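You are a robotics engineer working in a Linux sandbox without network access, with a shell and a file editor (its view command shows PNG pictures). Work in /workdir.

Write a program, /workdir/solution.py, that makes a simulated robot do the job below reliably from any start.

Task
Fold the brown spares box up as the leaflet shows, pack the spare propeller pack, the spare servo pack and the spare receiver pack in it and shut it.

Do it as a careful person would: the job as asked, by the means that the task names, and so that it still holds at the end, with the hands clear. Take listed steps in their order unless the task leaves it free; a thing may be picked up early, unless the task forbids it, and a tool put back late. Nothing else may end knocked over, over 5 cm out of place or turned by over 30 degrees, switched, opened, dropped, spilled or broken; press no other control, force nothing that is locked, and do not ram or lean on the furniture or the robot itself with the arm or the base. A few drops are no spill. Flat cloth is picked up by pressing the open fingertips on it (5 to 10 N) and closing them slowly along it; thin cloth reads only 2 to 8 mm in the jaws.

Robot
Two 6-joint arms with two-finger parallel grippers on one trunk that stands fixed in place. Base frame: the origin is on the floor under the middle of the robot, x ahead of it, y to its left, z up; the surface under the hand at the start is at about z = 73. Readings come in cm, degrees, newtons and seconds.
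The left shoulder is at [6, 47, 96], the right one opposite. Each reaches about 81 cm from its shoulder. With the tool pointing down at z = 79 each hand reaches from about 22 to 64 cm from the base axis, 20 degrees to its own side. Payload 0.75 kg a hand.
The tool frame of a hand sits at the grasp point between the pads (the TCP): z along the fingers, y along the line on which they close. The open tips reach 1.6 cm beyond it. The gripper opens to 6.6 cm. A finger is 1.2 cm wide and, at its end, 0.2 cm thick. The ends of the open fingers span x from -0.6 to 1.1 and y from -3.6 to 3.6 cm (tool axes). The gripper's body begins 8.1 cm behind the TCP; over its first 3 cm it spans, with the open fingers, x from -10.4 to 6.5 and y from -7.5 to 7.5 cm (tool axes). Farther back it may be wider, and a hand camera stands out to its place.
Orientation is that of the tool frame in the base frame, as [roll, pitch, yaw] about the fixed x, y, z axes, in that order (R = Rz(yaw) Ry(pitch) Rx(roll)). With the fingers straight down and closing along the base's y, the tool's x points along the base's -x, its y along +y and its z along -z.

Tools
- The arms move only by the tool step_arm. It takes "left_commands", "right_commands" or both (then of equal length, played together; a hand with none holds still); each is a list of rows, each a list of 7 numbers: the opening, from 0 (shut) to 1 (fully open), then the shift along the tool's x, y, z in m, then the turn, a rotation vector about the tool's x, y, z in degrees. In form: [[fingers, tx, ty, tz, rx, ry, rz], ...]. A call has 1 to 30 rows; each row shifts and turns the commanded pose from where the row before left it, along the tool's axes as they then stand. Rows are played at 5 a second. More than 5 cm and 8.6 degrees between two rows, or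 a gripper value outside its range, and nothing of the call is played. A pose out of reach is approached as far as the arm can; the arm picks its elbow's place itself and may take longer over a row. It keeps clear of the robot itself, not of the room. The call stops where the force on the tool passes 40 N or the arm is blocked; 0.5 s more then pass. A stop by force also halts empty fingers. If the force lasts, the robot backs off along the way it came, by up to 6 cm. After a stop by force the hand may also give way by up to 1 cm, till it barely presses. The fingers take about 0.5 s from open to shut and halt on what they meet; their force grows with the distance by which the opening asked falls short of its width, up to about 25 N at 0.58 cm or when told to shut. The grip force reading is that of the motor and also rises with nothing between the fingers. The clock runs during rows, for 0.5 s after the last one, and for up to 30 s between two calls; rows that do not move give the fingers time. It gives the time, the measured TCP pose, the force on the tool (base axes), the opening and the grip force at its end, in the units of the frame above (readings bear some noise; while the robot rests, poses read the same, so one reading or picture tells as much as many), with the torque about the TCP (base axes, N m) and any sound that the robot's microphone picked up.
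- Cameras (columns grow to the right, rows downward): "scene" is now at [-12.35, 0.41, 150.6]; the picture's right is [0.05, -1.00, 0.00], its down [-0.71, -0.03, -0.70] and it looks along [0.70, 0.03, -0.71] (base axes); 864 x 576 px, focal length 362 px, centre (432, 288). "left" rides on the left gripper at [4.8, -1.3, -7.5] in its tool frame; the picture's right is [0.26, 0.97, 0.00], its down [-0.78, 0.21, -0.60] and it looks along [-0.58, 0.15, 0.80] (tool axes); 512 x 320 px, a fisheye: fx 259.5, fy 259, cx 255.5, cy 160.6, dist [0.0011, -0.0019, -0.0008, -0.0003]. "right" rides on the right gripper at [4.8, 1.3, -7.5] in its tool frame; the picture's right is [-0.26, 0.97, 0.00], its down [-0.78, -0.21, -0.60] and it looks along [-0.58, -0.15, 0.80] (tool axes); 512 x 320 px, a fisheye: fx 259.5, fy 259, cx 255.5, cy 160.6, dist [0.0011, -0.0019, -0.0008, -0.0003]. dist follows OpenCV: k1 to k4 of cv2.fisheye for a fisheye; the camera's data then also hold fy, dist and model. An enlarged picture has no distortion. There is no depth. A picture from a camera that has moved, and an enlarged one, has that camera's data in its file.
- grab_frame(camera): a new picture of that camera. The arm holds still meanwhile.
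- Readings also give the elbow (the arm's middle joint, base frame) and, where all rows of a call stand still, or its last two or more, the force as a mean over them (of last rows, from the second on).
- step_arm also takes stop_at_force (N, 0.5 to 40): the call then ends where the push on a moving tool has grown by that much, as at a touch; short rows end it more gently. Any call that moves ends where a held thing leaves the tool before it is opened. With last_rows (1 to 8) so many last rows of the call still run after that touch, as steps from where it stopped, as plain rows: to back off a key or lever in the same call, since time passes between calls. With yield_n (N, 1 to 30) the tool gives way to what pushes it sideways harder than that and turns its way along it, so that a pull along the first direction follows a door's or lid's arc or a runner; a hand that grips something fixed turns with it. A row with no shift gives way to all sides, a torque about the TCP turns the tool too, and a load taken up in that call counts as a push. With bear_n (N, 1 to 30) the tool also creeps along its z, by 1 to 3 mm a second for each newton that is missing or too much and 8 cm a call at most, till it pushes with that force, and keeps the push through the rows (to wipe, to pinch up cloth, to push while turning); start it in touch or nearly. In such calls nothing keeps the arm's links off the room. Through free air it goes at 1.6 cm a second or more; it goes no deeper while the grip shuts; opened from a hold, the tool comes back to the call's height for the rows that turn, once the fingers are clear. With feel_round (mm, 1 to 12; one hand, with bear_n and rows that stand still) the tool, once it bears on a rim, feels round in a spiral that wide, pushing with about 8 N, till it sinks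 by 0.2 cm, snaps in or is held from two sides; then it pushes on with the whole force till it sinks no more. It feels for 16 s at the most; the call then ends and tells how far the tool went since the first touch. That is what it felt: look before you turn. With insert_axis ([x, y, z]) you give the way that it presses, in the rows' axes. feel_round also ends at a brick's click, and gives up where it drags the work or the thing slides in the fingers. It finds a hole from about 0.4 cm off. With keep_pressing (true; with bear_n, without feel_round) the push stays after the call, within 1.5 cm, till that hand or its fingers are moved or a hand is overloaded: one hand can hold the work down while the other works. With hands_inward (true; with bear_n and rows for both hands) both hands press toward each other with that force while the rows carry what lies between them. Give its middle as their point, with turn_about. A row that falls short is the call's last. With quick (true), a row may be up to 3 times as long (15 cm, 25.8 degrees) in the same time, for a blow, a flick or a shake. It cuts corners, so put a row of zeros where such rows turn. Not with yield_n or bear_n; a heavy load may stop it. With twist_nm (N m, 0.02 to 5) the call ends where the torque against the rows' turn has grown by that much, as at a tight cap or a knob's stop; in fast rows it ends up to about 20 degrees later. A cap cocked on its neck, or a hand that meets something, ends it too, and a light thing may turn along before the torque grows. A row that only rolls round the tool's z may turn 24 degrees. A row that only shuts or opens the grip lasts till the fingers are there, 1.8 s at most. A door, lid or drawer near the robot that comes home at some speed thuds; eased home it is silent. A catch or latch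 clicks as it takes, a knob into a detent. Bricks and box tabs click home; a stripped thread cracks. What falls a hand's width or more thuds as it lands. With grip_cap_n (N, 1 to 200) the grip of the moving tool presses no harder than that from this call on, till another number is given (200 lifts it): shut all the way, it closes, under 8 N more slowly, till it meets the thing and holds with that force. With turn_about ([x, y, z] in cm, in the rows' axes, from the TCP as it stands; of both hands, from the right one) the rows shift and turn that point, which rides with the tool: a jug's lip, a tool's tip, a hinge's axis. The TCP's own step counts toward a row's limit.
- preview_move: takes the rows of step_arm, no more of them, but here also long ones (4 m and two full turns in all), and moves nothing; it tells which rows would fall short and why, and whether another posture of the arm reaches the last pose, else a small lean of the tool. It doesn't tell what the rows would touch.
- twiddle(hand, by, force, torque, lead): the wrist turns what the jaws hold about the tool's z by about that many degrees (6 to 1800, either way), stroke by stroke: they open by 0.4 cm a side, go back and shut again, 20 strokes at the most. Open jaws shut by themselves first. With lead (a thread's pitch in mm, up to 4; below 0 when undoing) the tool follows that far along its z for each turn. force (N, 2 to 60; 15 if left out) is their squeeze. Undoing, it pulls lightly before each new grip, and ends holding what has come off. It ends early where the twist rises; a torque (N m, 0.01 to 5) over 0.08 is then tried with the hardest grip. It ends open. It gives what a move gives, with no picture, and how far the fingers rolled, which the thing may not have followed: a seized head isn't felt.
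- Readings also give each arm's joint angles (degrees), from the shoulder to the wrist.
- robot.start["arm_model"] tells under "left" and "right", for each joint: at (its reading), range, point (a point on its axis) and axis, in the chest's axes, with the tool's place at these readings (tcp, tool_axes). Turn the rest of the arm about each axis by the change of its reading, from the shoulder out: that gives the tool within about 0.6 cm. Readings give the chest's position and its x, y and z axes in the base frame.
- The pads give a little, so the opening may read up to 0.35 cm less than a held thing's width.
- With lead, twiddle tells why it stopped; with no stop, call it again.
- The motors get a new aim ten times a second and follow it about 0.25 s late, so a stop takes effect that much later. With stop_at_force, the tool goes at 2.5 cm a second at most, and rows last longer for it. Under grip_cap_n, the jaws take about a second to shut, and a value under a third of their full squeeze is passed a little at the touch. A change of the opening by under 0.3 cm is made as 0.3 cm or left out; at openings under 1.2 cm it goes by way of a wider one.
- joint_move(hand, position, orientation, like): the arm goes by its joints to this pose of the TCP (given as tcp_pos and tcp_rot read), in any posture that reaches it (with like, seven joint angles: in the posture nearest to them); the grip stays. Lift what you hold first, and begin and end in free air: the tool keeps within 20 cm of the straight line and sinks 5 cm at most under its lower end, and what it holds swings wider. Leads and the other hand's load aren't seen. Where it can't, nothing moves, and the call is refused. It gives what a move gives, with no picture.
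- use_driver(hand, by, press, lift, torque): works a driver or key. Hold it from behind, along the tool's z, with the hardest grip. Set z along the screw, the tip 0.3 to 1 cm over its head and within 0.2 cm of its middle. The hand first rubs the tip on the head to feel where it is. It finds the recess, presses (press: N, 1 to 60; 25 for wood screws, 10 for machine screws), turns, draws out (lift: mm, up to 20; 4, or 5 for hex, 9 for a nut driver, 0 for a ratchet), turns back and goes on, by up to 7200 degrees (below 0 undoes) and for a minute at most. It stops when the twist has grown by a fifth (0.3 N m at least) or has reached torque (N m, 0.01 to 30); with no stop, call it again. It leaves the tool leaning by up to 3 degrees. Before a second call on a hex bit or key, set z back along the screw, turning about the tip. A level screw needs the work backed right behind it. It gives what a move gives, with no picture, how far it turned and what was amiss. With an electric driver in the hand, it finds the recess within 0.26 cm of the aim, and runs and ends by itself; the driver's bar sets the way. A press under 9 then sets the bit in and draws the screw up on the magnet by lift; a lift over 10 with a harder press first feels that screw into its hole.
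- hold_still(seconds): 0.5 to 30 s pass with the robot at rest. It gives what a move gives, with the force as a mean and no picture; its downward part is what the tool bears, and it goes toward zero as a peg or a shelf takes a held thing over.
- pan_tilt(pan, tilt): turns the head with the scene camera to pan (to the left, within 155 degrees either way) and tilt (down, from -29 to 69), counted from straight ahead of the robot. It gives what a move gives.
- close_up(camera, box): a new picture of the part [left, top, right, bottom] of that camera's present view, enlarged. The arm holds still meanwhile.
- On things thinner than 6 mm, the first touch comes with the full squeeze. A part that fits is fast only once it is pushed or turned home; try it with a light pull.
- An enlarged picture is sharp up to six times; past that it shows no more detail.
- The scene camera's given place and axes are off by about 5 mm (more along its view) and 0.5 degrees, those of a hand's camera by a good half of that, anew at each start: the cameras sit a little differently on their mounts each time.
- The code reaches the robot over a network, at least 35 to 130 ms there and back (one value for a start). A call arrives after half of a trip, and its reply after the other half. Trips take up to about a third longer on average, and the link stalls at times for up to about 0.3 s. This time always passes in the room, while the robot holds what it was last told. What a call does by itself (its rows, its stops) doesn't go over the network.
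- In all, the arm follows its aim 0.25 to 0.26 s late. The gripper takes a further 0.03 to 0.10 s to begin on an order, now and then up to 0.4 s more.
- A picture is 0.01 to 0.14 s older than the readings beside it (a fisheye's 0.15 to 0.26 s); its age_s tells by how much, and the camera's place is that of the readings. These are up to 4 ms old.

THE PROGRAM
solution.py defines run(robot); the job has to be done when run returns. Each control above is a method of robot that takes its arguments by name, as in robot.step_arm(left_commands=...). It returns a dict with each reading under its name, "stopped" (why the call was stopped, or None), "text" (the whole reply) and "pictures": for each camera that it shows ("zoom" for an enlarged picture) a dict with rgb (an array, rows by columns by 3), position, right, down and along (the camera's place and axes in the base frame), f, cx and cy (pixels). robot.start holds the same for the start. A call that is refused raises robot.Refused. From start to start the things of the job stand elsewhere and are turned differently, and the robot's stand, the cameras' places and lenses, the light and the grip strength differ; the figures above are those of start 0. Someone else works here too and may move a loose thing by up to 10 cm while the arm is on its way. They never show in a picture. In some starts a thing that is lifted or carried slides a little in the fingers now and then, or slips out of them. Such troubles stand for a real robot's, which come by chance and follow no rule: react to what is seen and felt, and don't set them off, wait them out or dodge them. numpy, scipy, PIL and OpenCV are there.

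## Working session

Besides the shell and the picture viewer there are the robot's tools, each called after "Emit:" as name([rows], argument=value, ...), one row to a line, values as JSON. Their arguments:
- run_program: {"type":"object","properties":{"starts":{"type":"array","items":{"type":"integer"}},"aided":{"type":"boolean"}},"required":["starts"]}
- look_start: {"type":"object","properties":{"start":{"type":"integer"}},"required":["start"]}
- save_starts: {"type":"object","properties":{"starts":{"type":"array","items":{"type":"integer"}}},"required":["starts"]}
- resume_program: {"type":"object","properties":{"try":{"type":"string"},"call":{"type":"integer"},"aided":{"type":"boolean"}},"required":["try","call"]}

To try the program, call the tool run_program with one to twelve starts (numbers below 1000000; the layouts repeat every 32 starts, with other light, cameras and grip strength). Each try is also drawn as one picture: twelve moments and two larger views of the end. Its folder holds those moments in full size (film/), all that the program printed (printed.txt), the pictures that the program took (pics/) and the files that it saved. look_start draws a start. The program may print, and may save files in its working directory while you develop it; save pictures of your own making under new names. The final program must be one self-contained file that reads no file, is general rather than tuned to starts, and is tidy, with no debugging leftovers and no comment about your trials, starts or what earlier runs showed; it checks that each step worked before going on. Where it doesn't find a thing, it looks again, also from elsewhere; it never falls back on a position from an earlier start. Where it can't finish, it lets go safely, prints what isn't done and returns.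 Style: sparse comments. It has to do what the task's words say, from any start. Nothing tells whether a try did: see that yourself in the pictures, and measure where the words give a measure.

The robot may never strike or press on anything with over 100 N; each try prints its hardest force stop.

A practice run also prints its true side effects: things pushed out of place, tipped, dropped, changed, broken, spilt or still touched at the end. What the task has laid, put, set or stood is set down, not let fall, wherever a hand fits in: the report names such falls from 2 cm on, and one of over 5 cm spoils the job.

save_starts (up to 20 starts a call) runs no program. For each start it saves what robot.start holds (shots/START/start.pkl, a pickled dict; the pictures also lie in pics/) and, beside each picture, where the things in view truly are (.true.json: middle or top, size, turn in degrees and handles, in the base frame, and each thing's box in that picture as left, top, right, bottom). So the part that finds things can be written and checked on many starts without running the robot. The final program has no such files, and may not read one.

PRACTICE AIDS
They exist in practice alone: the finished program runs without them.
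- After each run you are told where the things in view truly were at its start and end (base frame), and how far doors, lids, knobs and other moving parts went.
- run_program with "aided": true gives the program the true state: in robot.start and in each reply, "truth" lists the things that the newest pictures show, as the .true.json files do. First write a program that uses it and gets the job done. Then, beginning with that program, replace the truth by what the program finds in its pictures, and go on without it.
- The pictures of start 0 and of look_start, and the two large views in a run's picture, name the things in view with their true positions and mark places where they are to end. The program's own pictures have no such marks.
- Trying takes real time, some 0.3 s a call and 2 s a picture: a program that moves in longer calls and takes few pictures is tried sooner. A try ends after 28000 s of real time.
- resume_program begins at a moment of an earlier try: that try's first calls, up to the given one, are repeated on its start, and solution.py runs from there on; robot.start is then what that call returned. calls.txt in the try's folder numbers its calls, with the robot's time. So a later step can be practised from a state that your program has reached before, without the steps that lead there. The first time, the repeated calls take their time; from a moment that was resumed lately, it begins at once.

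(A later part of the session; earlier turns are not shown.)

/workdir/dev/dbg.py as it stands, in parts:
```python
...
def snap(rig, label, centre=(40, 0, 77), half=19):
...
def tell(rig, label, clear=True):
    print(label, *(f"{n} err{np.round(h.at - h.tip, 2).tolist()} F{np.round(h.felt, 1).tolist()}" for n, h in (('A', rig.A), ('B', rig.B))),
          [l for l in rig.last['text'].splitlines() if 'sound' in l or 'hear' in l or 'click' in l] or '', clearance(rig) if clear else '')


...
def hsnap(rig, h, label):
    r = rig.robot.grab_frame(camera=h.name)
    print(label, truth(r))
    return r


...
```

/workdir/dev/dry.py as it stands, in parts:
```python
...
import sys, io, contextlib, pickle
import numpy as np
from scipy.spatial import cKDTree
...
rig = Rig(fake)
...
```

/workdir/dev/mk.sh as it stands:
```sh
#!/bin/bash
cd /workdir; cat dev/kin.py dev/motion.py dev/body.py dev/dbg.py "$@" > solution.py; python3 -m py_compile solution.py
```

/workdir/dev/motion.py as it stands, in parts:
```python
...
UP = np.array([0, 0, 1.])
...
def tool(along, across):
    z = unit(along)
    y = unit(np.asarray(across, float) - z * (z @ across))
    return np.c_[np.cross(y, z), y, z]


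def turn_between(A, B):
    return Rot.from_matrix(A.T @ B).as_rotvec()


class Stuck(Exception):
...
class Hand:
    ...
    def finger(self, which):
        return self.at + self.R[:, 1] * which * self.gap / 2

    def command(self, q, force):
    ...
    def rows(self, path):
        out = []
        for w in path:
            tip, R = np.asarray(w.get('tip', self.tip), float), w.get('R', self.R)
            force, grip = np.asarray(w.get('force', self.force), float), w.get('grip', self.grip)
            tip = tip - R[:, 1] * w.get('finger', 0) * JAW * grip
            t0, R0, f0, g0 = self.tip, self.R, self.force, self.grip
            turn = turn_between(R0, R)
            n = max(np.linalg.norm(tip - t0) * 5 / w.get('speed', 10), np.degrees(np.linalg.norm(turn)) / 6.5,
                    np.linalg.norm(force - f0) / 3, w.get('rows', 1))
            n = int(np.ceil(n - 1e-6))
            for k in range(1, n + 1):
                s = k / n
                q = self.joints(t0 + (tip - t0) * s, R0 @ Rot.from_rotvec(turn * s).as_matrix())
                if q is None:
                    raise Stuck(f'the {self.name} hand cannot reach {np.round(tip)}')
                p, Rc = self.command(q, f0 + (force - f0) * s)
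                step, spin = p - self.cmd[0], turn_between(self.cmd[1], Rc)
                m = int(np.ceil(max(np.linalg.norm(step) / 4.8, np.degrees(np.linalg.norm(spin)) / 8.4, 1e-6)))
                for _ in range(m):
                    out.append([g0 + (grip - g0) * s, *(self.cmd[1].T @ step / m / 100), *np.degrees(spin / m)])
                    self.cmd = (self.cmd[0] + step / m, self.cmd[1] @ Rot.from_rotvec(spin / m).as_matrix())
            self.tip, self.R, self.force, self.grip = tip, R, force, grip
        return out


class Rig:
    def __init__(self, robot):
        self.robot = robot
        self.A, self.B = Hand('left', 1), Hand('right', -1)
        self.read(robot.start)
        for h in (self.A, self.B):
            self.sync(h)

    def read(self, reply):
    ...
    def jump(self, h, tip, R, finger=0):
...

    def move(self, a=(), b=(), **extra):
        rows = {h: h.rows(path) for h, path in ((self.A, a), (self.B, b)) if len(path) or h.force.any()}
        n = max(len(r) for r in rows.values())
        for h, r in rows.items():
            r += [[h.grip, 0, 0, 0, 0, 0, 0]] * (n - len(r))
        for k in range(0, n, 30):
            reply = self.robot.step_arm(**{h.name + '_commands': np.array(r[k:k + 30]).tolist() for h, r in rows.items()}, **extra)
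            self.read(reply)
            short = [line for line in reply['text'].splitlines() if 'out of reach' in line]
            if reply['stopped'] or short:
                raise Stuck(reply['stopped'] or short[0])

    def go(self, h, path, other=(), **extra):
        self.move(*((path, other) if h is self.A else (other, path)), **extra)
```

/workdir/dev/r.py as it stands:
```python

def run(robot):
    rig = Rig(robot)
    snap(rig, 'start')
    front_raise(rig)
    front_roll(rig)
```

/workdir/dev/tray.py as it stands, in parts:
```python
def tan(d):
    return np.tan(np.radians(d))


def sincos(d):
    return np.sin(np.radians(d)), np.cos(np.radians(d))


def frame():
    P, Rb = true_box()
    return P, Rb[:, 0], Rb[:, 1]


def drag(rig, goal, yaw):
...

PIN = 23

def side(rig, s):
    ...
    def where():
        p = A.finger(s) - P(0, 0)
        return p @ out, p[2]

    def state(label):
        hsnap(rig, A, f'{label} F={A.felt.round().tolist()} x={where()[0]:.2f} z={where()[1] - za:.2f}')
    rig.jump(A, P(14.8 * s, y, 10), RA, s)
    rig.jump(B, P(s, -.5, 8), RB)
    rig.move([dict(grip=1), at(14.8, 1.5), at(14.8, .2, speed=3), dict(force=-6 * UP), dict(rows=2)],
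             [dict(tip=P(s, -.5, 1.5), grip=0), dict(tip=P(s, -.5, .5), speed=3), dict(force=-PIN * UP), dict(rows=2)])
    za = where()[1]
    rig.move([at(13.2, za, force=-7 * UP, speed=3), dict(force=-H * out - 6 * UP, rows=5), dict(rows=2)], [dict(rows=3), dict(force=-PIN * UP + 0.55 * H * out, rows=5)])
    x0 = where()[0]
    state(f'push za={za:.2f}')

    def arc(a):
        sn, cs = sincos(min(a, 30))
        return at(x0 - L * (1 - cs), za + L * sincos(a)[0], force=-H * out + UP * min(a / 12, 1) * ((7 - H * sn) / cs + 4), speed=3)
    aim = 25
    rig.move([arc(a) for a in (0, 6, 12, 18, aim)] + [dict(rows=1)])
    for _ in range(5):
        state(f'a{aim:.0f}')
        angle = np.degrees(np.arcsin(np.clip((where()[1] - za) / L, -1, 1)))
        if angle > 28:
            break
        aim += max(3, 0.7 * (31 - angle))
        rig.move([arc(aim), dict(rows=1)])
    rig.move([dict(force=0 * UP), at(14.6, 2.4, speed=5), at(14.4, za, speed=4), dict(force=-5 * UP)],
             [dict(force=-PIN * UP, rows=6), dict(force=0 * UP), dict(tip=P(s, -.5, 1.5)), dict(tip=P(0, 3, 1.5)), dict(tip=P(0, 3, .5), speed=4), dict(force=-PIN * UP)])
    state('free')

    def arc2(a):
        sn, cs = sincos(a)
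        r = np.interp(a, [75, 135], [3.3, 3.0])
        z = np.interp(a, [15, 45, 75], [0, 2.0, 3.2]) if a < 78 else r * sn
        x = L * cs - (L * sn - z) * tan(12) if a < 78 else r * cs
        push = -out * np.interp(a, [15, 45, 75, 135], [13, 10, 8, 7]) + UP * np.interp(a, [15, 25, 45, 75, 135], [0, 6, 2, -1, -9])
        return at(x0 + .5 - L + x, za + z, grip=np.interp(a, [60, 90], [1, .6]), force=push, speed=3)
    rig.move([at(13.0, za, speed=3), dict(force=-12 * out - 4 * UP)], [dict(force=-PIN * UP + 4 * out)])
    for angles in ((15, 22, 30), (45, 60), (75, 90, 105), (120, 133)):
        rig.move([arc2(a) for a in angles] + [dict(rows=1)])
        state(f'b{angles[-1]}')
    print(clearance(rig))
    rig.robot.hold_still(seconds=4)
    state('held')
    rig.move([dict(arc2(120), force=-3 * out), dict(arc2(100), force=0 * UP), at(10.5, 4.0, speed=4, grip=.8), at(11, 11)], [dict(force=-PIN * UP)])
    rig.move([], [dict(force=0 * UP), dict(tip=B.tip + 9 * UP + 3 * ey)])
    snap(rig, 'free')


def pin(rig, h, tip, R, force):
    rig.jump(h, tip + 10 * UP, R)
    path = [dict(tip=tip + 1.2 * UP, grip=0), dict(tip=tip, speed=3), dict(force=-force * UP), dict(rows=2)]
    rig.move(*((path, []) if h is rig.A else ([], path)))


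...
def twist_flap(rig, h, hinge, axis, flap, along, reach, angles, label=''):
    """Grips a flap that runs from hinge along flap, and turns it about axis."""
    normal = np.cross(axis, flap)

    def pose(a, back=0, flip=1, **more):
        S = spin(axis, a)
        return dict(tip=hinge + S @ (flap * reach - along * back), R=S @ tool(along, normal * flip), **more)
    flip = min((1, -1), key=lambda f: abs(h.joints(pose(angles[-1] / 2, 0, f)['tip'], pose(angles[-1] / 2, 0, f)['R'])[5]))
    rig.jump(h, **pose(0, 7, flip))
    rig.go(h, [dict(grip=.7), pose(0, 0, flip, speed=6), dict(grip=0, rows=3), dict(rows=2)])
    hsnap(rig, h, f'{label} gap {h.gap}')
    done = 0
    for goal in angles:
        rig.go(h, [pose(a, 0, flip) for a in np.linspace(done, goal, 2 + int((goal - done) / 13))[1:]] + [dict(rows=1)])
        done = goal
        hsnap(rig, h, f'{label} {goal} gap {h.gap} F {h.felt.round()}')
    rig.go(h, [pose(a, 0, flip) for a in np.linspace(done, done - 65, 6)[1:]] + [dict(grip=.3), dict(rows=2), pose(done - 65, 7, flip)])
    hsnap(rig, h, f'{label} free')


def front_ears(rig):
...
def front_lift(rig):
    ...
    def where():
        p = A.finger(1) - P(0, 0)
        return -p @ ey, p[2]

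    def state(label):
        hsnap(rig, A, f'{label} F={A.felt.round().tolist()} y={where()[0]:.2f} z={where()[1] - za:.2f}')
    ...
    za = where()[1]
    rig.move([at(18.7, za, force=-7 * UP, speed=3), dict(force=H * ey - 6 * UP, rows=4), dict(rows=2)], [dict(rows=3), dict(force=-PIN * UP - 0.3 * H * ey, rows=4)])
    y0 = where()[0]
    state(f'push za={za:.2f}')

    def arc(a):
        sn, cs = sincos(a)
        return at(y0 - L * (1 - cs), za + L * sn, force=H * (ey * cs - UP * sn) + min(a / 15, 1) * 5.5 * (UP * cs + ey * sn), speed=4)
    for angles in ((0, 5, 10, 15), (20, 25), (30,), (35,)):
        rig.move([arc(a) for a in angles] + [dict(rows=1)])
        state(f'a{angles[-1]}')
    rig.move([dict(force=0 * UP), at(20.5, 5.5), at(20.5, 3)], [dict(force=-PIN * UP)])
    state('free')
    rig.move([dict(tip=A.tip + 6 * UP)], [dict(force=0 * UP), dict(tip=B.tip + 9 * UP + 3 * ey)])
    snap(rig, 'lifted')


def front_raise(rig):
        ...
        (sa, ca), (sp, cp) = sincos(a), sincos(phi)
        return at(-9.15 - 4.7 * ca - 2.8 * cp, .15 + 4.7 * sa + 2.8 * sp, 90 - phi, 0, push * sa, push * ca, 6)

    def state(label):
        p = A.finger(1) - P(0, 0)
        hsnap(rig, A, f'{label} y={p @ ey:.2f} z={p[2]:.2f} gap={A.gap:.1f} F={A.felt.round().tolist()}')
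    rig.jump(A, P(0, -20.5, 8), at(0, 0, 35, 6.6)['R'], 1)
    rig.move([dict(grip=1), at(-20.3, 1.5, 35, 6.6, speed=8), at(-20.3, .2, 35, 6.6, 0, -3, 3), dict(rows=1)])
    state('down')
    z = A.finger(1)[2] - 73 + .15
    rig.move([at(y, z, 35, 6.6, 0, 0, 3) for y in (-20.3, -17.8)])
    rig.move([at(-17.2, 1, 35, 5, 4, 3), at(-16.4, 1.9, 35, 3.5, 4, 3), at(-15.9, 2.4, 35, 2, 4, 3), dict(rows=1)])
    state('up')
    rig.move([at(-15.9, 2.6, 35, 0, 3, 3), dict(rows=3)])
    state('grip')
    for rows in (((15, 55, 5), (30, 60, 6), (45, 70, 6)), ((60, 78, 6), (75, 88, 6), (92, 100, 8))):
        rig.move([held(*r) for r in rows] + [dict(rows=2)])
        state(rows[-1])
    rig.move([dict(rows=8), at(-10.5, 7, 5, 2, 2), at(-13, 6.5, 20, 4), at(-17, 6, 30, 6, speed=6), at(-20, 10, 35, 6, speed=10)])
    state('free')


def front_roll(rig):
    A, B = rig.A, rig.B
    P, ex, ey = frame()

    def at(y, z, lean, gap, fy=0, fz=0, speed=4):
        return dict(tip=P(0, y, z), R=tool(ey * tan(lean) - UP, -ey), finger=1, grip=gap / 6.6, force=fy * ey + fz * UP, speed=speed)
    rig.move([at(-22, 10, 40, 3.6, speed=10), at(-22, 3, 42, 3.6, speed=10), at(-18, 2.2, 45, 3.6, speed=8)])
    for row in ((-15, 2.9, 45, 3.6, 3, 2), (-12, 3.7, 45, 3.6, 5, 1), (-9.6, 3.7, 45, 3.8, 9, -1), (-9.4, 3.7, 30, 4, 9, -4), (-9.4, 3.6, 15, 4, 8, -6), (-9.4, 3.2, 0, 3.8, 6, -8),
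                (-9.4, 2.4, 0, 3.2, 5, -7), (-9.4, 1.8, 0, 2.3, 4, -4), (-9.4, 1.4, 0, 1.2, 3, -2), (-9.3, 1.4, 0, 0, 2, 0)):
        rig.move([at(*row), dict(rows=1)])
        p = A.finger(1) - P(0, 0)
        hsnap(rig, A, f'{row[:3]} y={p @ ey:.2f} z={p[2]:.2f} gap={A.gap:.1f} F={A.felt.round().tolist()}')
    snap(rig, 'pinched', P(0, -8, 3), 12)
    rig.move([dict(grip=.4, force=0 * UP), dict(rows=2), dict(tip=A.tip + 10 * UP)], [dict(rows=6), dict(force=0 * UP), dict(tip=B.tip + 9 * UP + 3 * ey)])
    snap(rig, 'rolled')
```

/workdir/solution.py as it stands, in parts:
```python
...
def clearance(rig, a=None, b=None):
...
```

View /tmp/m.png

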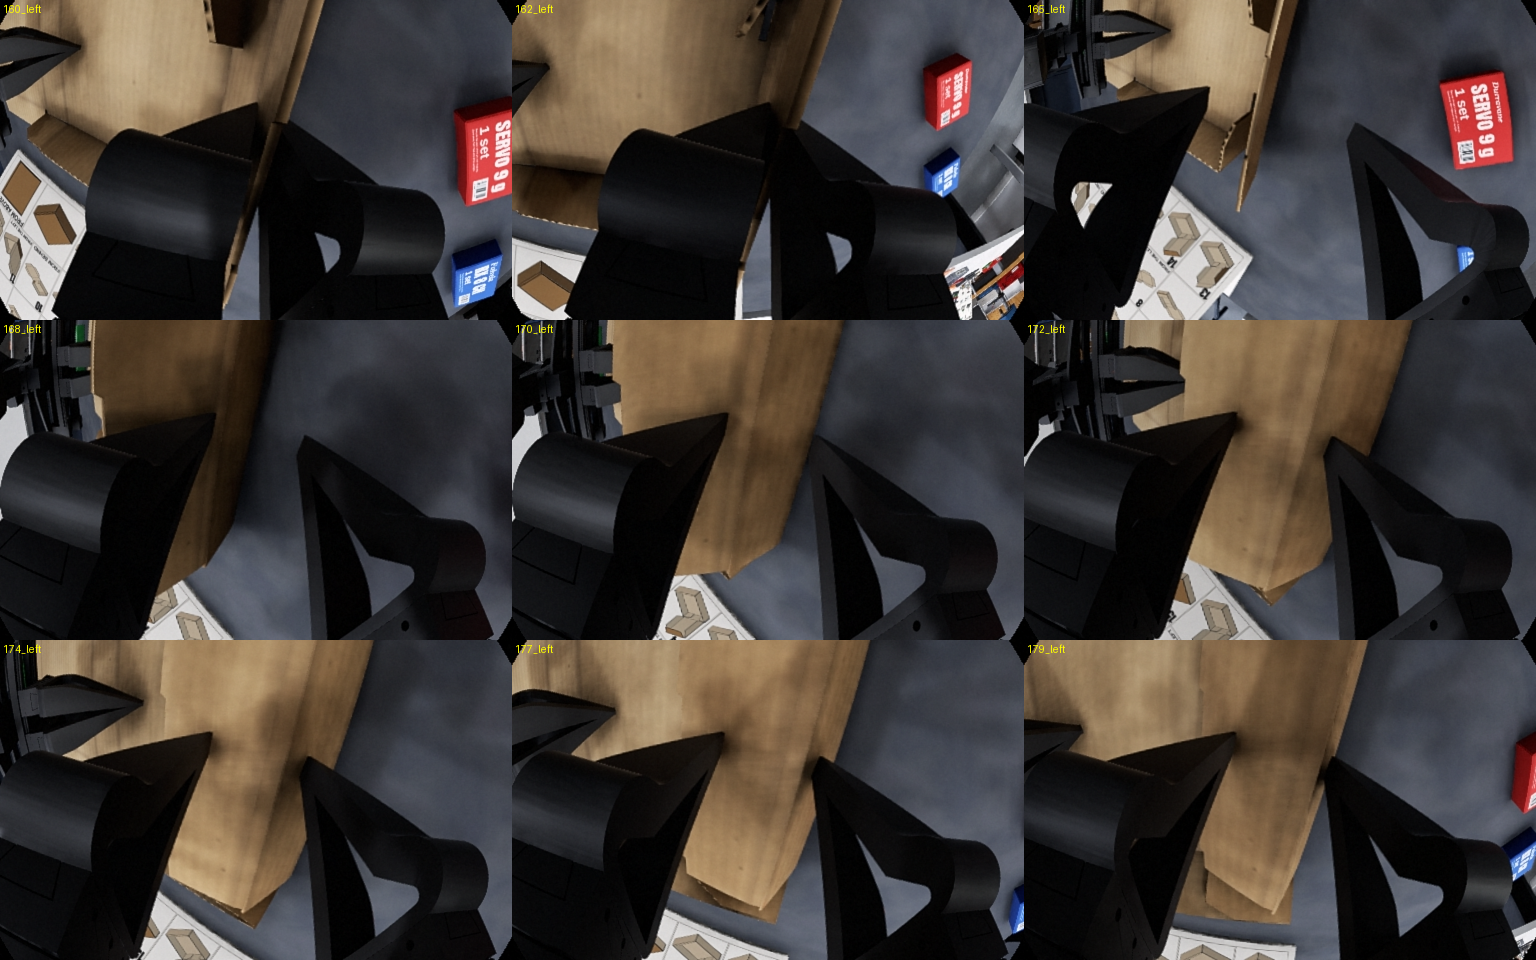

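```bash
cd /workdir
python3 - <<'E'
s=open('dev/motion.py').read()
a=s.index("                p, Rc = self.command(q, f0 + (force - f0) * s)")
b=s.index("class Rig:")
s=s[:a]+'''                out.append((g0 + (grip - g0) * s, *self.command(q, f0 + (force - f0) * s)))
            self.tip, self.R, self.force, self.grip = tip, R, force, grip
        return out


def steps(start, poses):
    """Turns absolute poses into rows, and tells for each row which pose it leads to."""
    rows, index = [], []
    p0, R0 = start
    for k, (grip, p, R) in enumerate(poses):
        step, spin = p - p0, turn_between(R0, R)
        m = int(np.ceil(max(np.linalg.norm(step) / 4.8, np.degrees(np.linalg.norm(spin)) / 8.4, 1e-6)))
        for _ in range(m):
            rows.append([float(v) for v in (grip, *(R0.T @ step / m / 100), *np.degrees(spin / m))])
            index.append(k)
            R0 = R0 @ Rot.from_rotvec(spin / m).as_matrix()
        p0 = p
    return rows, index


'''+s[b:]
a=s.index("    def move(self, a=()")
b=s.index("    def go(self")
s=s[:a]+'''    def move(self, a=(), b=(), **extra):
        poses = {h: h.rows(path) for h, path in ((self.A, a), (self.B, b)) if len(path) or h.force.any()}
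        n = max(map(len, poses.values()))
        for h, p in poses.items():
            p += [p[-1] if p else (h.grip, *h.cmd)] * (n - len(p))
        k = 0
        while k < n:
            size = min(30, n - k)
            while True:
                rows = {h: steps(h.cmd, p[k:k + size]) for h, p in poses.items()}
                count = max(len(r) for r, _ in rows.values())
                if count <= 30:
                    break
                size -= 1
            reply = self.robot.step_arm(**{h.name + '_commands': r + [[r[-1][0]] + [0] * 6] * (count - len(r)) for h, (r, _) in rows.items()}, **extra)
            self.read(reply)
            short = [line for line in reply['text'].splitlines() if 'out of reach' in line]
            if reply['stopped'] and 'left the tool' in reply['stopped']:
                print('  before', [(h.read[0].round(2), h.felt) for h in poses])
                self.read(self.robot.hold_still(seconds=.5))
                print('  after', [(h.read[0].round(2), h.felt) for h in poses])
                for h in poses:
                    h.cmd = h.read
                k += min(size, int(re.search(r'row (\\d+)', reply['stopped'])[1])) - 1
                continue
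            if reply['stopped'] or short:
                raise Stuck(reply['stopped'] or short[0])
            k += size
            for h, p in poses.items():
                h.cmd = p[k - 1][1:]

'''+s[b:]
open('dev/motion.py','w').write(s)
s=open('dev/kin.py').read()
s=s.replace("import numpy as np","import re\n\nimport numpy as np",1)
open('dev/kin.py','w').write(s)
s=open('dev/tray.py').read()
s=s.replace("((60, 78, 6), (75, 88, 6), (92, 100, 8))","((60, 78, 6), (72, 88, 5), (85, 100, 4))")
s=s.replace("""    state('down')
""","").replace("""    state('up')
""","")
i=s.index('def front_roll')
s=s[:i]+'''def front_roll(rig):
    A, B = rig.A, rig.B
    P, ex, ey = frame()

    def at(y, z, lean, gap, fy=0, fz=0, speed=4):
        return dict(tip=P(0, y, z), R=tool(ey * tan(lean) - UP, -ey), finger=-1, grip=gap / 6.6, force=fy * ey + fz * UP, speed=speed)
    rig.move([at(-19, 13, 40, 4, speed=10), at(-19, 6.5, 42, 4, speed=10), at(-15.5, 6.3, 42, 4, speed=8)])
    for row in ((-12.5, 7.6, 42, 4, 3, 1), (-10, 8.1, 42, 4, 3, 0), (-8.2, 7.6, 38, 4.2, 3, -2), (-7.1, 6.5, 28, 4.2, 3, -4), (-6.6, 5.1, 17, 4.2, 2, -6), (-6.4, 3.6, 6, 3.8, 2, -9),
                (-6.8, 2.4, 0, 3, 1, -7), (-7.6, 1.8, 0, 2, 0, -4), (-8.2, 1.5, 0, 1, 0, -2), (-8.8, 1.5, 0, 0, 0, 0)):
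        rig.move([at(*row), dict(rows=1)])
        p = A.finger(-1) - P(0, 0)
        hsnap(rig, A, f'{row[:3]} y={p @ ey:.1f} z={p[2]:.1f} gap={A.gap:.1f} F={A.felt.round().tolist()}')
    snap(rig, 'pinched', P(0, -8, 3), 12)
    rig.move([dict(grip=.4, force=0 * UP), dict(rows=2), dict(tip=A.tip + 10 * UP)], [dict(rows=6), dict(force=0 * UP), dict(tip=B.tip + 9 * UP + 3 * ey)])
    tell(rig, 'end')
    snap(rig, 'rolled')
'''
open('dev/tray.py','w').write(s)
E
dev/mk.sh dev/tray.py dev/r.py; python3 dev/dry.py 39.7,6.6,-179 'front_raise(rig);front_roll(rig)' | cut -d'|' -f2 | tr '\n' ';'
```

```text
 d 20.8 plat 18.1 low 12.4 far 44; d 21.3 plat 16.1 low 2.4 far 46; d 19.5 plat 18.9 low 12.9 far 47; d 19.5 plat 18.9 low 5.1 far 49; d 17.2 plat 18.9 low 5.2 far 49; d 18.2 plat 19.0 low 5.3 far 49; d 18.6 plat 19.0 low 5.6 far 48; d 13.5 plat 19.0 low 6.1 far 48; d 3.9 plat 19.1 low 13.0 far 47; d 3.9 plat 19.0 low 12.0 far 47; d 20.7 plat 18.9 low 6.6 far 48; d 18.3 plat 18.9 low 6.8 far 48; d 15.9 plat 19.0 low 8.0 far 48; d 13.6 plat 19.0 low 8.5 far 48; d 10.6 plat 19.1 low 9.3 far 48; d 8.2 plat 19.1 low 10.4 far 48; d 6.1 plat 19.2 low 11.2 far 48; d 5.2 plat 19.0 low 10.4 far 48; d 5.4 plat 18.8 low 9.8 far 48; d 5.9 plat 18.7 low 9.5 far 48; d 6.0 plat 18.7 low 9.5 far 48; d 5.4 plat 16.1 low 2.4 far 48;
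```

Emit:
resume_program(try="025_start1", call=115, aided=true)

```text
start 1: the program crashed; ended at 205 s after 28 calls; force stops 1, the hardest at 43 N; side effects: spares box is still touched; spares box inner is still touched; picture: runs/030_start1/film.png
truly, at the start (base frame, cm): brown spares box middle [43.8, 7.8, 73.1], turned -174.0 degrees; spare propeller pack middle [42.7, -34.8, 73.9], turned -165.0 degrees; brown spares box inside top [43.8, 7.6, 73.3], turned -174.0 degrees; spare servo pack middle [37.0, 32.9, 74.0], turned 39.0 degrees; spare receiver pack middle [47.3, 41.4, 74.0], turned 45.0 degrees; brown spares box inner wall middle [42.1, 24.6, 73.1], turned to 0.0 degrees (shut 90.0, open 0.0); brown spares box wall top middle [42.4, 22.0, 73.1], turned to -0.0 degrees (shut 90.0, open 0.0); brown spares box front wall middle [42.6, 19.3, 73.1], turned to -0.0 degrees (shut 90.0, open 0.0); brown spares box left front ear middle [53.6, 20.6, 73.1], turned to -0.0 degrees (shut 90.0, open 0.0); brown spares box right front ear middle [31.7, 18.4, 73.1], turned to -0.0 degrees (shut 90.0, open 0.0); brown spares box right back ear middle [34.0, -4.7, 73.1], turned to 0.0 degrees (shut 90.0, open 0.0); brown spares box left side middle [54.8, 8.9, 73.1], turned to 0.0 degrees (shut 90.0, open 0.0); brown spares box right side middle [32.8, 6.7, 73.1], turned to 0.0 degrees (shut 90.0, open 0.0); brown spares box right lid wing middle [36.1, -15.9, 73.1], turned to 0.0 degrees (shut 90.0, open 0.0); brown spares box back wall middle [44.9, -3.7, 73.1], turned to -0.0 degrees (shut 90.0, open 0.0); brown spares box lid middle [46.0, -14.6, 73.1], turned to 0.0 degrees (shut 90.0, open 0.0)
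truly, at the end (base frame, cm): brown spares box middle [40.4, 6.7, 73.1], turned 179.0 degrees; spare propeller pack middle [42.7, -34.8, 73.9], turned -165.0 degrees; brown spares box inside top [40.4, 6.5, 73.3], turned 179.0 degrees; spare servo pack middle [37.0, 32.9, 74.0], turned 39.0 degrees; spare receiver pack middle [47.3, 41.4, 74.0], turned 45.0 degrees; brown spares box wall top middle [40.6, 15.1, 78.0], turned to 54.9 degrees (shut 90.0, open 0.0); brown spares box inner wall middle [40.5, 12.6, 78.8], turned to 15.2 degrees (shut 90.0, open 0.0); brown spares box front wall middle [40.6, 15.6, 75.5], turned to 95.3 degrees (shut 90.0, open 0.0); brown spares box back wall middle [40.1, -4.8, 73.2], turned to 0.2 degrees (shut 90.0, open 0.0); brown spares box right front ear middle [33.9, 14.2, 76.0], turned to 119.8 degrees (shut 90.0, open 0.0); brown spares box left front ear middle [47.3, 13.9, 76.0], turned to 120.1 degrees (shut 90.0, open 0.0); brown spares box right side middle [31.2, 6.9, 75.5], turned to 77.2 degrees (shut 90.0, open 0.0); brown spares box right back ear middle [30.9, -4.6, 75.4], turned to -0.9 degrees (shut 90.0, open 0.0); brown spares box left side middle [49.6, 6.5, 75.5], turned to 77.2 degrees (shut 90.0, open 0.0); brown spares box left back ear middle [49.3, -5.0, 75.4], turned to -1.0 degrees (shut 90.0, open 0.0); brown spares box lid middle [39.9, -15.8, 73.2], turned to -0.3 degrees (shut 90.0, open 0.0)
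truly, parts that move: brown spares box inner wall turns from 90 (shut) to 0 (open) degrees: 0 at the start, -1 to 16.6 on the way, 15.2 at the end; brown spares box wall top turns from 90 (shut) to 0 (open) degrees: -0 at the start, -0 to 54.9 on the way, 54.9 at the end; brown spares box front wall turns from 90 (shut) to 0 (open) degrees: -0 at the start, -0 to 95.7 on the way, 95.3 at the end; brown spares box left front ear turns from 90 (shut) to 0 (open) degrees: -0 at the start, -0 to 120.1 on the way, 120.1 at the end; brown spares box right front ear turns from 90 (shut) to 0 (open) degrees: -0 at the start, -0 to 119.8 on the way, 119.8 at the end; brown spares box right back ear turns from 90 (shut) to 0 (open) degrees: 0 at the start, -1 to 0 on the way, -0.9 at the end; brown spares box left side turns from 90 (shut) to 0 (open) degrees: 0 at the start, 0 to 79.6 on the way, 77.2 at the end; brown spares box right side turns from 90 (shut) to 0 (open) degrees: 0 at the start, 0 to 78.6 on the way, 77.2 at the end
start box 39.7,6.6,-179 rs=79 ls=80 rfe=78 lfe=77 top=14
grip y=-15.10 z=2.99 gap=0.2 F=[3.0, -3.0, 0.0] box 39.9,6.9,-179 rs=79 ls=80 rfe=78 lfe=77 fw=20 top=28 iw=7
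(45, 70, 6) y=-12.94 z=5.97 gap=0.2 F=[-0.0, 2.0, -7.0] box 39.9,6.9,-180 t2 rs=78 ls=78 rfe=78 lfe=78 fw=51 top=17 iw=2 bw=2
(85, 100, 4) y=-9.11 z=7.07 gap=0.2 F=[-6.0, 8.0, -2.0] box 40.1,6.9,179 t3 rs=76 ls=76 rfe=90 lfe=90 fw=89 top=11 bw=4
free y=-19.91 z=10.02 gap=6.0 F=[5.0, -2.0, -2.0] box 40.2,6.9,179 rs=76 ls=76 rfe=78 lfe=77 fw=46 top=16 iw=3
(-12.5, 7.6, 42) y=-12.2 z=7.6 gap=4.0 F=[-0.0, 2.0, -4.0] box 40.2,6.9,179 rs=75 ls=75 rfe=82 lfe=82 fw=65 top=16 iw=3
(-10, 8.1, 42) y=-9.7 z=8.3 gap=4.0 F=[-3.0, 4.0, 2.0] box 40.2,6.9,179 rs=75 ls=75 rfe=87 lfe=87 fw=83 top=19 iw=4
(-8.2, 7.6, 38) y=-8.1 z=7.7 gap=4.3 F=[-4.0, 4.0, 5.0] box 40.2,6.9,179 rs=76 ls=76 rfe=98 lfe=98 fw=92 top=26 iw=7
(-7.1, 6.5, 28) y=-6.9 z=6.6 gap=4.3 F=[-6.0, 7.0, 8.0] box 40.2,6.9,179 rs=76 ls=76 rfe=112 lfe=112 fw=95 top=46 iw=13
(-6.6, 5.1, 17) y=-6.4 z=6.2 gap=4.2 F=[-16.0, 15.0, 27.0] box 40.3,6.8,179 rs=76 ls=77 rfe=120 lfe=117 fw=96 top=52 iw=17
  >> stopped in row 3 (left hand): the force on the tool passed its limit at 43 N (the readings are from after the stop); the commanded pose is now the measured one
Traceback (most recent call last):
  File "solution.py", line 556, in run
    front_roll(rig)
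    ~~~~~~~~~~^^^^^
  File "solution.py", line 544, in front_roll
    rig.move([at(*row), dict(rows=1)])
    ~~~~~~~~^^^^^^^^^^^^^^^^^^^^^^^^^^
  File "solution.py", line 222, in move
    raise Stuck(reply['stopped'] or short[0])
<run_path>.Stuck: stopped in row 3 (left hand): the force on the tool passed its limit at 43 N (the readings are from after the stop); the commanded pose is now the measured one
```

```bash
cd /workdir
cat > dev/r.py <<'E'

def run(robot):
    rig = Rig(robot)
    snap(rig, 'start')
    A, B = rig.A, rig.B
    P, ex, ey = frame()
    s = -1
    out = ex * s
    RA = tool(-out * tan(12) + ey * tan(20) - UP, ex - s * ey * tan(13))
    pin(rig, B, P(0, 3, .5), tool(-ey * .9 - UP, ex), 18)

    def arc(a, f=1):
        sn, cs = sincos(a)
        r = 3.1
        return dict(tip=P(s * (8.9 + r * cs), -4.5, .45 + r * sn), finger=s, grip=.6, speed=4,
                    force=f * (-out * np.interp(a, [75, 135], [4, 7]) + UP * np.interp(a, [75, 135], [0, -9])))
    rig.jump(A, P(s * 11, -4.5, 10), RA, s)
    for hold, f in ((1, 1), (1, 1), (10, 1), (30, 1), (60, 1), (5, 1.8)):
        rig.move([arc(60, 0), arc(90), arc(105), arc(120), arc(133, f), dict(rows=2)])
        hsnap(rig, A, f'pressed {A.felt.round()}')
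        for k in range(0, hold, 30):
            robot.hold_still(seconds=min(30, hold))
        hsnap(rig, A, f'held {hold}')
        rig.move([arc(120, .3), arc(100, 0), arc(80, 0), arc(60, 0), dict(rows=2)])
        hsnap(rig, A, '  free')
    for t in (10, 30):
        robot.hold_still(seconds=t)
        hsnap(rig, A, f'  waited {t}')
E
dev/mk.sh dev/tray.py dev/r.py
```

```text
(no output)
```

Emit:
resume_program(try="023_start1", call=65, aided=true)

```text
start 1: the program ran to its end; ended at 298 s after 46 calls; force stops 0; side effects: spares box is still touched; picture: runs/031_start1/film.png
truly, at the start (base frame, cm): brown spares box middle [43.8, 7.8, 73.1], turned -174.0 degrees; spare propeller pack middle [42.7, -34.8, 73.9], turned -165.0 degrees; brown spares box inside top [43.8, 7.6, 73.3], turned -174.0 degrees; spare servo pack middle [37.0, 32.9, 74.0], turned 39.0 degrees; spare receiver pack middle [47.3, 41.4, 74.0], turned 45.0 degrees; brown spares box inner wall middle [42.1, 24.6, 73.1], turned to 0.0 degrees (shut 90.0, open 0.0); brown spares box wall top middle [42.4, 22.0, 73.1], turned to -0.0 degrees (shut 90.0, open 0.0); brown spares box front wall middle [42.6, 19.3, 73.1], turned to -0.0 degrees (shut 90.0, open 0.0); brown spares box left front ear middle [53.6, 20.6, 73.1], turned to -0.0 degrees (shut 90.0, open 0.0); brown spares box right front ear middle [31.7, 18.4, 73.1], turned to -0.0 degrees (shut 90.0, open 0.0); brown spares box right back ear middle [34.0, -4.7, 73.1], turned to 0.0 degrees (shut 90.0, open 0.0); brown spares box left side middle [54.8, 8.9, 73.1], turned to 0.0 degrees (shut 90.0, open 0.0); brown spares box right side middle [32.8, 6.7, 73.1], turned to 0.0 degrees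 (shut 90.0, open 0.0); brown spares box right lid wing middle [36.1, -15.9, 73.1], turned to 0.0 degrees (shut 90.0, open 0.0); brown spares box back wall middle [44.9, -3.7, 73.1], turned to -0.0 degrees (shut 90.0, open 0.0); brown spares box lid middle [46.0, -14.6, 73.1], turned to 0.0 degrees (shut 90.0, open 0.0)
truly, at the end (base frame, cm): brown spares box middle [38.5, 6.8, 73.1], turned -175.0 degrees; spare propeller pack middle [42.7, -34.8, 73.9], turned -165.0 degrees; brown spares box inside top [38.5, 6.6, 73.3], turned -175.0 degrees; spare servo pack middle [37.0, 32.9, 74.0], turned 39.0 degrees; spare receiver pack middle [47.3, 41.4, 74.0], turned 45.0 degrees; brown spares box left side middle [47.3, 7.5, 75.5], turned to 84.6 degrees (shut 90.0, open 0.0); brown spares box back wall middle [39.4, -4.7, 73.2], turned to 0.2 degrees (shut 90.0, open 0.0); brown spares box left front ear middle [46.6, 19.2, 75.5], turned to -5.3 degrees (shut 90.0, open 0.0); brown spares box right side middle [29.4, 6.0, 75.5], turned to 79.2 degrees (shut 90.0, open 0.0); brown spares box right back ear middle [30.3, -5.4, 75.4], turned to -0.9 degrees (shut 90.0, open 0.0); brown spares box left back ear middle [48.5, -3.9, 75.5], turned to -5.1 degrees (shut 90.0, open 0.0); brown spares box front wall middle [37.5, 18.3, 73.2], turned to 0.1 degrees (shut 90.0, open 0.0); brown spares box wall top middle [37.3, 21.0, 73.2], turned to -0.0 degrees (shut 90.0, open 0.0); brown spares box inner wall middle [37.1, 23.6, 73.2], turned to -0.0 degrees (shut 90.0, open 0.0); brown spares box right front ear middle [28.4, 17.7, 75.5], turned to -0.8 degrees (shut 90.0, open 0.0); brown spares box lid middle [40.3, -15.6, 73.2], turned to -0.3 degrees (shut 90.0,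 open 0.0)
truly, parts that move: brown spares box inner wall turns from 90 (shut) to 0 (open) degrees: 0 at the start, 0 to 0 on the way, -0 at the end; brown spares box wall top turns from 90 (shut) to 0 (open) degrees: -0 at the start, -0 to -0 on the way, -0 at the end; brown spares box front wall turns from 90 (shut) to 0 (open) degrees: -0 at the start, -0 to 0.1 on the way, 0.1 at the end; brown spares box left front ear turns from 90 (shut) to 0 (open) degrees: -0 at the start, -17.7 to -0 on the way, -5.3 at the end; brown spares box right front ear turns from 90 (shut) to 0 (open) degrees: -0 at the start, -1 to -0 on the way, -0.8 at the end; brown spares box right back ear turns from 90 (shut) to 0 (open) degrees: 0 at the start, -1 to 0 on the way, -0.9 at the end; brown spares box left side turns from 90 (shut) to 0 (open) degrees: 0 at the start, 0 to 142.5 on the way, 84.6 at the end; brown spares box right side turns from 90 (shut) to 0 (open) degrees: 0 at the start, 0 to 79.4 on the way, 79.2 at the end
start box 39.3,6.1,-179 rs=79 ls=80
pressed [15. -5.  2.] box 39.4,6.4,-179 rs=79 ls=137 lfe=-5 lbe=-5
held 1 box 39.4,6.4,-179 rs=79 ls=138 lfe=-7 lbe=-7
  free box 39.4,6.5,-179 rs=79 ls=81
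pressed [15. -4.  3.] box 39.4,6.5,-179 rs=79 ls=138 lfe=-6 lbe=-6
held 1 box 39.3,6.5,-179 rs=79 ls=138 lfe=-8 lbe=-8
  free box 39.3,6.5,-179 rs=79 ls=82
pressed [15. -5.  3.] box 39.2,6.5,-178 rs=79 ls=138 lfe=-6 lbe=-6
held 10 box 39.1,6.5,-178 rs=79 ls=139 lfe=-9 lbe=-9
  free box 39.1,6.5,-178 rs=79 ls=83
pressed [15. -6.  2.] box 39.1,6.6,-178 rs=79 ls=136 lfe=-4 lbe=-4
held 30 box 38.9,6.6,-177 rs=79 ls=137 lfe=-5 lbe=-5
  free box 38.9,6.6,-177 rs=79 ls=83
pressed [15. -5.  2.] box 38.8,6.6,-177 rs=79 ls=136 lfe=-3 lbe=-3
held 60 box 38.6,6.7,-176 rs=79 ls=137 lfe=-5 lbe=-5
  free box 38.6,6.7,-176 rs=79 ls=83
pressed [18. -5.  8.] box 38.5,6.8,-176 rs=79 ls=140 lfe=-11 lbe=-11
held 5 box 38.4,6.8,-175 rs=79 ls=142 lfe=-18 lbe=-18
  free box 38.4,6.8,-175 rs=79 ls=85 lfe=-5 lbe=-5
  waited 10 box 38.4,6.8,-175 rs=79 ls=85 lfe=-5 lbe=-5
  waited 30 box 38.5,6.8,-175 rs=79 ls=85 lfe=-5 lbe=-5
```

```bash
cd /workdir
for r in 021 022 023; do sed -n '/^def run/,$p' runs/${r}_start1/solution.py; done
python3 - <<'E'
s=open('dev/tray.py').read()
s=s.replace("""    print(clearance(rig))
    rig.robot.hold_still(seconds=4)
    state('held')
""","""    rig.move([dict(arc2(147), force=-9 * out - 20 * UP), dict(rows=2)])
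    state('pressed')
    rig.robot.hold_still(seconds=8)
    state('held')
""")
s=s.replace("r = np.interp(a, [75, 135], [3.3, 3.0])","r = np.interp(a, [75, 135], [3.3, 3.3])")
s=s.replace("""        state(f'b{angles[-1]}')
""","").replace("""        state(f'a{aim:.0f}')
""","").replace("""    state(f'push za={za:.2f}')

    def arc(a):
        sn, cs = sincos(min(a, 30))""","""
    def arc(a):
        sn, cs = sincos(min(a, 30))""")
s=s.replace("""        hsnap(rig, h, f'{label} {goal} gap {h.gap} F {h.felt.round()}')
""","").replace("""    hsnap(rig, h, f'{label} gap {h.gap}')
""","")
s=s.replace("for angles in ((0, 5, 10, 15), (20, 25), (30,), (35,)):","for angles in ((0, 5, 10, 15, 20),):")
open('dev/tray.py','w').write(s)
E
```

```text
def run(robot):
    rig = Rig(robot); A, B = rig.A, rig.B
    snap(rig, 'start')
    P, ex, ey = frame()
    s = 1; out = ex; y = -4.5
    RA = tool(-out * tan(12) + ey * tan(12) - UP, ex)
    pin(rig, B, P(-1, 2, .5), tool(-ey * .9 - UP, ex), 20)
    rig.jump(A, P(13.5, y, 10), RA, s)
    def at(a, r=3.4, f=0):
        sn, cs = sincos(a)
        return dict(tip=P(8.65 + r * cs + .15 * sn, y, .4 + r * sn - .15 * cs), finger=s, force=f * (-out * sn + UP * min(cs, 0)), speed=3, grip=.8)
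    rig.move([dict(tip=P(13, y, 3.2), finger=s, grip=.8)])
    for a, hold in ((85, 0), (95, 0), (95, 10), (105, 0), (115, 0), (115, 0), (115, 10), (125, 0), (135, 0)):
        rig.move([at(k, f=np.interp(k, [60, 80], [2, 9])) for k in np.arange(a, 55, -10)[::-1]] + [dict(rows=2)], [dict(force=-20 * UP + 3 * out)])
        if hold:
            hsnap(rig, A, '   before hold'); robot.hold_still(seconds=hold)
        p = A.finger(s) - P(0, 0)
        hsnap(rig, A, f'{a} F={A.felt.round().tolist()} x={p @ out:.2f} z={p[2]:.2f}')
        rig.move([at(k) for k in np.arange(a, 65, -10)] + [dict(tip=P(12, y, 3.4), finger=s, speed=4), dict(rows=2)])
        hsnap(rig, A, '     rest')
def run(robot):
    rig = Rig(robot)
    snap(rig, 'start')
    drag(rig, (43.5, 6), 180)
    side(rig, 1)
    drag(rig, (38, 6), 180)
    side(rig, -1)
    front_ears(rig)
def run(robot):
    rig = Rig(robot)
    snap(rig, 'start')
    side(rig, -1)
    front_ears(rig)
    front_lift(rig)
```

```bash
cd /workdir && python3 - <<'E'
s=open('dev/tray.py').read()
s=s.replace("return dict(tip=P(0, y, z), R=tool(ey * tan(lean) - UP, -ey), finger=-1,","return dict(tip=P(0, y - .6, z), R=tool(ey * tan(lean) - UP, -ey), finger=-1,")
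s=s.replace("(72, 88, 5), (85, 100, 4)","(72, 88, 5), (82, 100, 4)")
s=s.replace("""    state('grip')
""","")
open('dev/tray.py','w').write(s)
E
cat > dev/r.py <<'E'

def run(robot):
    rig = Rig(robot)
    snap(rig, 'start')
    drag(rig, (43.5, 6), 180)
    side(rig, 1)
    drag(rig, (38, 6), 180)
    side(rig, -1)
    front_ears(rig)
    front_lift(rig)
    front_raise(rig)
    front_roll(rig)
E
dev/mk.sh dev/tray.py dev/r.py
```

```text
(no output)
```

Emit:
run_program(starts=[1], aided=true)

```text
start 1: the program crashed; ended at 78 s after 37 calls; force stops 1, the hardest at 40 N; side effects: none; picture: runs/032_start1/film.png
truly, at the start (base frame, cm): brown spares box middle [43.8, 7.8, 73.1], turned -174.0 degrees; spare propeller pack middle [42.7, -34.8, 73.9], turned -165.0 degrees; brown spares box inside top [43.8, 7.6, 73.3], turned -174.0 degrees; spare servo pack middle [37.0, 32.9, 74.0], turned 39.0 degrees; spare receiver pack middle [47.3, 41.4, 74.0], turned 45.0 degrees; brown spares box inner wall middle [42.1, 24.6, 73.1], turned to 0.0 degrees (shut 90.0, open 0.0); brown spares box wall top middle [42.4, 22.0, 73.1], turned to -0.0 degrees (shut 90.0, open 0.0); brown spares box front wall middle [42.6, 19.3, 73.1], turned to -0.0 degrees (shut 90.0, open 0.0); brown spares box left front ear middle [53.6, 20.6, 73.1], turned to -0.0 degrees (shut 90.0, open 0.0); brown spares box right front ear middle [31.7, 18.4, 73.1], turned to -0.0 degrees (shut 90.0, open 0.0); brown spares box right back ear middle [34.0, -4.7, 73.1], turned to 0.0 degrees (shut 90.0, open 0.0); brown spares box left side middle [54.8, 8.9, 73.1], turned to 0.0 degrees (shut 90.0, open 0.0); brown spares box right side middle [32.8, 6.7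, 73.1], turned to 0.0 degrees (shut 90.0, open 0.0); brown spares box right lid wing middle [36.1, -15.9, 73.1], turned to 0.0 degrees (shut 90.0, open 0.0); brown spares box back wall middle [44.9, -3.7, 73.1], turned to -0.0 degrees (shut 90.0, open 0.0); brown spares box lid middle [46.0, -14.6, 73.1], turned to 0.0 degrees (shut 90.0, open 0.0)
truly, at the end (base frame, cm): brown spares box middle [39.1, 6.0, 73.1], turned -180.0 degrees; spare propeller pack middle [42.7, -34.8, 73.9], turned -165.0 degrees; brown spares box inside top [39.1, 5.8, 73.3], turned -180.0 degrees; spare servo pack middle [37.0, 32.9, 74.0], turned 39.0 degrees; spare receiver pack middle [47.3, 41.4, 74.0], turned 45.0 degrees; brown spares box left side middle [50.2, 6.0, 73.2], turned to 0.4 degrees (shut 90.0, open 0.0); brown spares box left front ear middle [50.1, 17.8, 73.2], turned to 0.2 degrees (shut 90.0, open 0.0); brown spares box right side middle [30.6, 6.0, 75.5], turned to 93.8 degrees (shut 90.0, open 0.0); brown spares box back wall middle [39.2, -5.5, 73.1], turned to 0.0 degrees (shut 90.0, open 0.0); brown spares box front wall middle [39.1, 17.5, 73.2], turned to 0.0 degrees (shut 90.0, open 0.0); brown spares box wall top middle [39.1, 20.2, 73.2], turned to -0.0 degrees (shut 90.0, open 0.0); brown spares box right back ear middle [29.0, -4.9, 75.6], turned to -40.4 degrees (shut 90.0, open 0.0); brown spares box left back ear middle [50.2, -5.4, 73.2], turned to 0.3 degrees (shut 90.0, open 0.0); brown spares box right front ear middle [28.7, 17.0, 75.6], turned to -40.4 degrees (shut 90.0, open 0.0); brown spares box inner wall middle [39.1, 22.8, 73.2], turned to 0.0 degrees (shut 90.0, open 0.0); brown spares box lid middle [39.2, -16.5, 73.1], turned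 to -0.0 degrees (shut 90.0, open 0.0)
truly, parts that move: brown spares box inner wall turns from 90 (shut) to 0 (open) degrees: 0 at the start, 0 to 0 on the way, 0 at the end; brown spares box wall top turns from 90 (shut) to 0 (open) degrees: -0 at the start, -0 to -0 on the way, -0 at the end; brown spares box front wall turns from 90 (shut) to 0 (open) degrees: -0 at the start, -0 to 0.2 on the way, 0 at the end; brown spares box left front ear turns from 90 (shut) to 0 (open) degrees: -0 at the start, -0 to 0.2 on the way, 0.2 at the end; brown spares box right front ear turns from 90 (shut) to 0 (open) degrees: -0 at the start, -73.3 to -0 on the way, -40.4 at the end; brown spares box right back ear turns from 90 (shut) to 0 (open) degrees: 0 at the start, -73.3 to 0.1 on the way, -40.4 at the end; brown spares box left side turns from 90 (shut) to 0 (open) degrees: 0 at the start, 0 to 0.4 on the way, 0.4 at the end; brown spares box right side turns from 90 (shut) to 0 (open) degrees: 0 at the start, 0 to 159.2 on the way, 93.8 at the end
start box 43.8,7.8,-174 
dragged box 43.7,6.0,-178 
free F=[-5.0, 6.0, 12.0] x=14.46 z=0.00 box 44.0,6.2,-179 rs=16
pressed F=[-11.0, 3.0, 24.0] x=5.54 z=1.78 box 44.1,6.2,-180 rs=148 rfe=-29 rbe=-29
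held F=[-11.0, 3.0, 24.0] x=5.54 z=1.78 box 44.1,6.2,-180 rs=159 rfe=-73 rbe=-73
free box 44.0,6.1,-180 rs=94 rfe=-40 rbe=-40
dragged box 39.1,5.8,180 rs=94 rfe=-40 rbe=-40
  >> stopped in row 10 (right hand): the force on the tool passed its limit at 40 N (the readings are from after the stop); the commanded pose is now the measured one
Traceback (most recent call last):
  File "solution.py", line 553, in run
    side(rig, -1)
    ~~~~^^^^^^^^^
  File "solution.py", line 390, in side
    rig.move([at(13.2, za, force=-7 * UP, speed=3), dict(force=-H * out - 6 * UP, rows=5), dict(rows=2)], [dict(rows=3), dict(force=-PIN * UP + 0.55 * H * out, rows=5)])
    ~~~~~~~~^^^^^^^^^^^^^^^^^^^^^^^^^^^^^^^^^^^^^^^^^^^^^^^^^^^^^^^^^^^^^^^^^^^^^^^^^^^^^^^^^^^^^^^^^^^^^^^^^^^^^^^^^^^^^^^^^^^^^^^^^^^^^^^^^^^^^^^^^^^^^^^^^^^^^^^^^^^^^
  File "solution.py", line 222, in move
    raise Stuck(reply['stopped'] or short[0])
<run_path>.Stuck: stopped in row 10 (right hand): the force on the tool passed its limit at 40 N (the readings are from after the stop); the commanded pose is now the measured one
```

```bash
cd /workdir
python3 - <<'E'
s=open('dev/tray.py').read()
a=s.index("    rig.move([dict(arc2(147), force")
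b=s.index("    rig.move([dict(arc2(120), force=-3 * out)")
s=s[:a]+'''    rig.move([dict(rows=4)])
    z1 = where()[1]
    state('stop')
    for k in range(1, 12):
        rig.move([dict(force=A.force - 1.3 * UP, tip=A.tip - .05 * UP - .04 * out), dict(rows=1)])
        state(f'  more {z1 - where()[1]:.2f}')
        if z1 - where()[1] > .45:
            break
'''+s[b:]
s=s.replace("PIN = 23","PIN = 19")
s=s.replace("""dict(tip=P(s, -.5, .5), speed=3), dict(force=-PIN * UP), dict(rows=2)])
    za = where()[1]
    rig.move([at(13.2, za, force=-7 * UP, speed=3), dict(force=-H * out - 6 * UP, rows=5), dict(rows=2)], [dict(rows=3), dict(force=-PIN * UP + 0.55 * H * out, rows=5)])""",
"""dict(tip=P(s, -.5, .5), speed=3), dict(force=-6 * UP), dict(rows=2)])
    za = where()[1]
    rig.move([at(13.2, za, force=-7 * UP, speed=3), dict(force=-H * out - 6 * UP, rows=5), dict(rows=2)], [dict(tip=B.at, force=-PIN * UP, rows=3), dict(force=-PIN * UP + 0.65 * H * out, rows=5)])
    print('pin', B.felt)""")
s=s.replace("""    state('free')

    def arc2""","""
    def arc2""")
s=s.replace("""    path = [dict(tip=tip + 1.2 * UP, grip=0), dict(tip=tip, speed=3), dict(force=-force * UP), dict(rows=2)]
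    rig.move(*((path, []) if h is rig.A else ([], path)))
""","""    rig.go(h, [dict(tip=tip + 1.2 * UP, grip=0), dict(tip=tip, speed=3), dict(force=-5 * UP), dict(rows=1)])
    rig.go(h, [dict(tip=h.at, force=-force * UP)])
""")
open('dev/tray.py','w').write(s)
E
cat > dev/r.py <<'E'

def run(robot):
    rig = Rig(robot)
    snap(rig, 'start')
    drag(rig, (43.5, 6), 180)
    side(rig, 1)
    drag(rig, (38, 6), 180)
    side(rig, -1)
    front_ears(rig)
    front_lift(rig)
    front_raise(rig)
    front_roll(rig)
E
dev/mk.sh dev/tray.py dev/r.py
```

```text
(no output)
```

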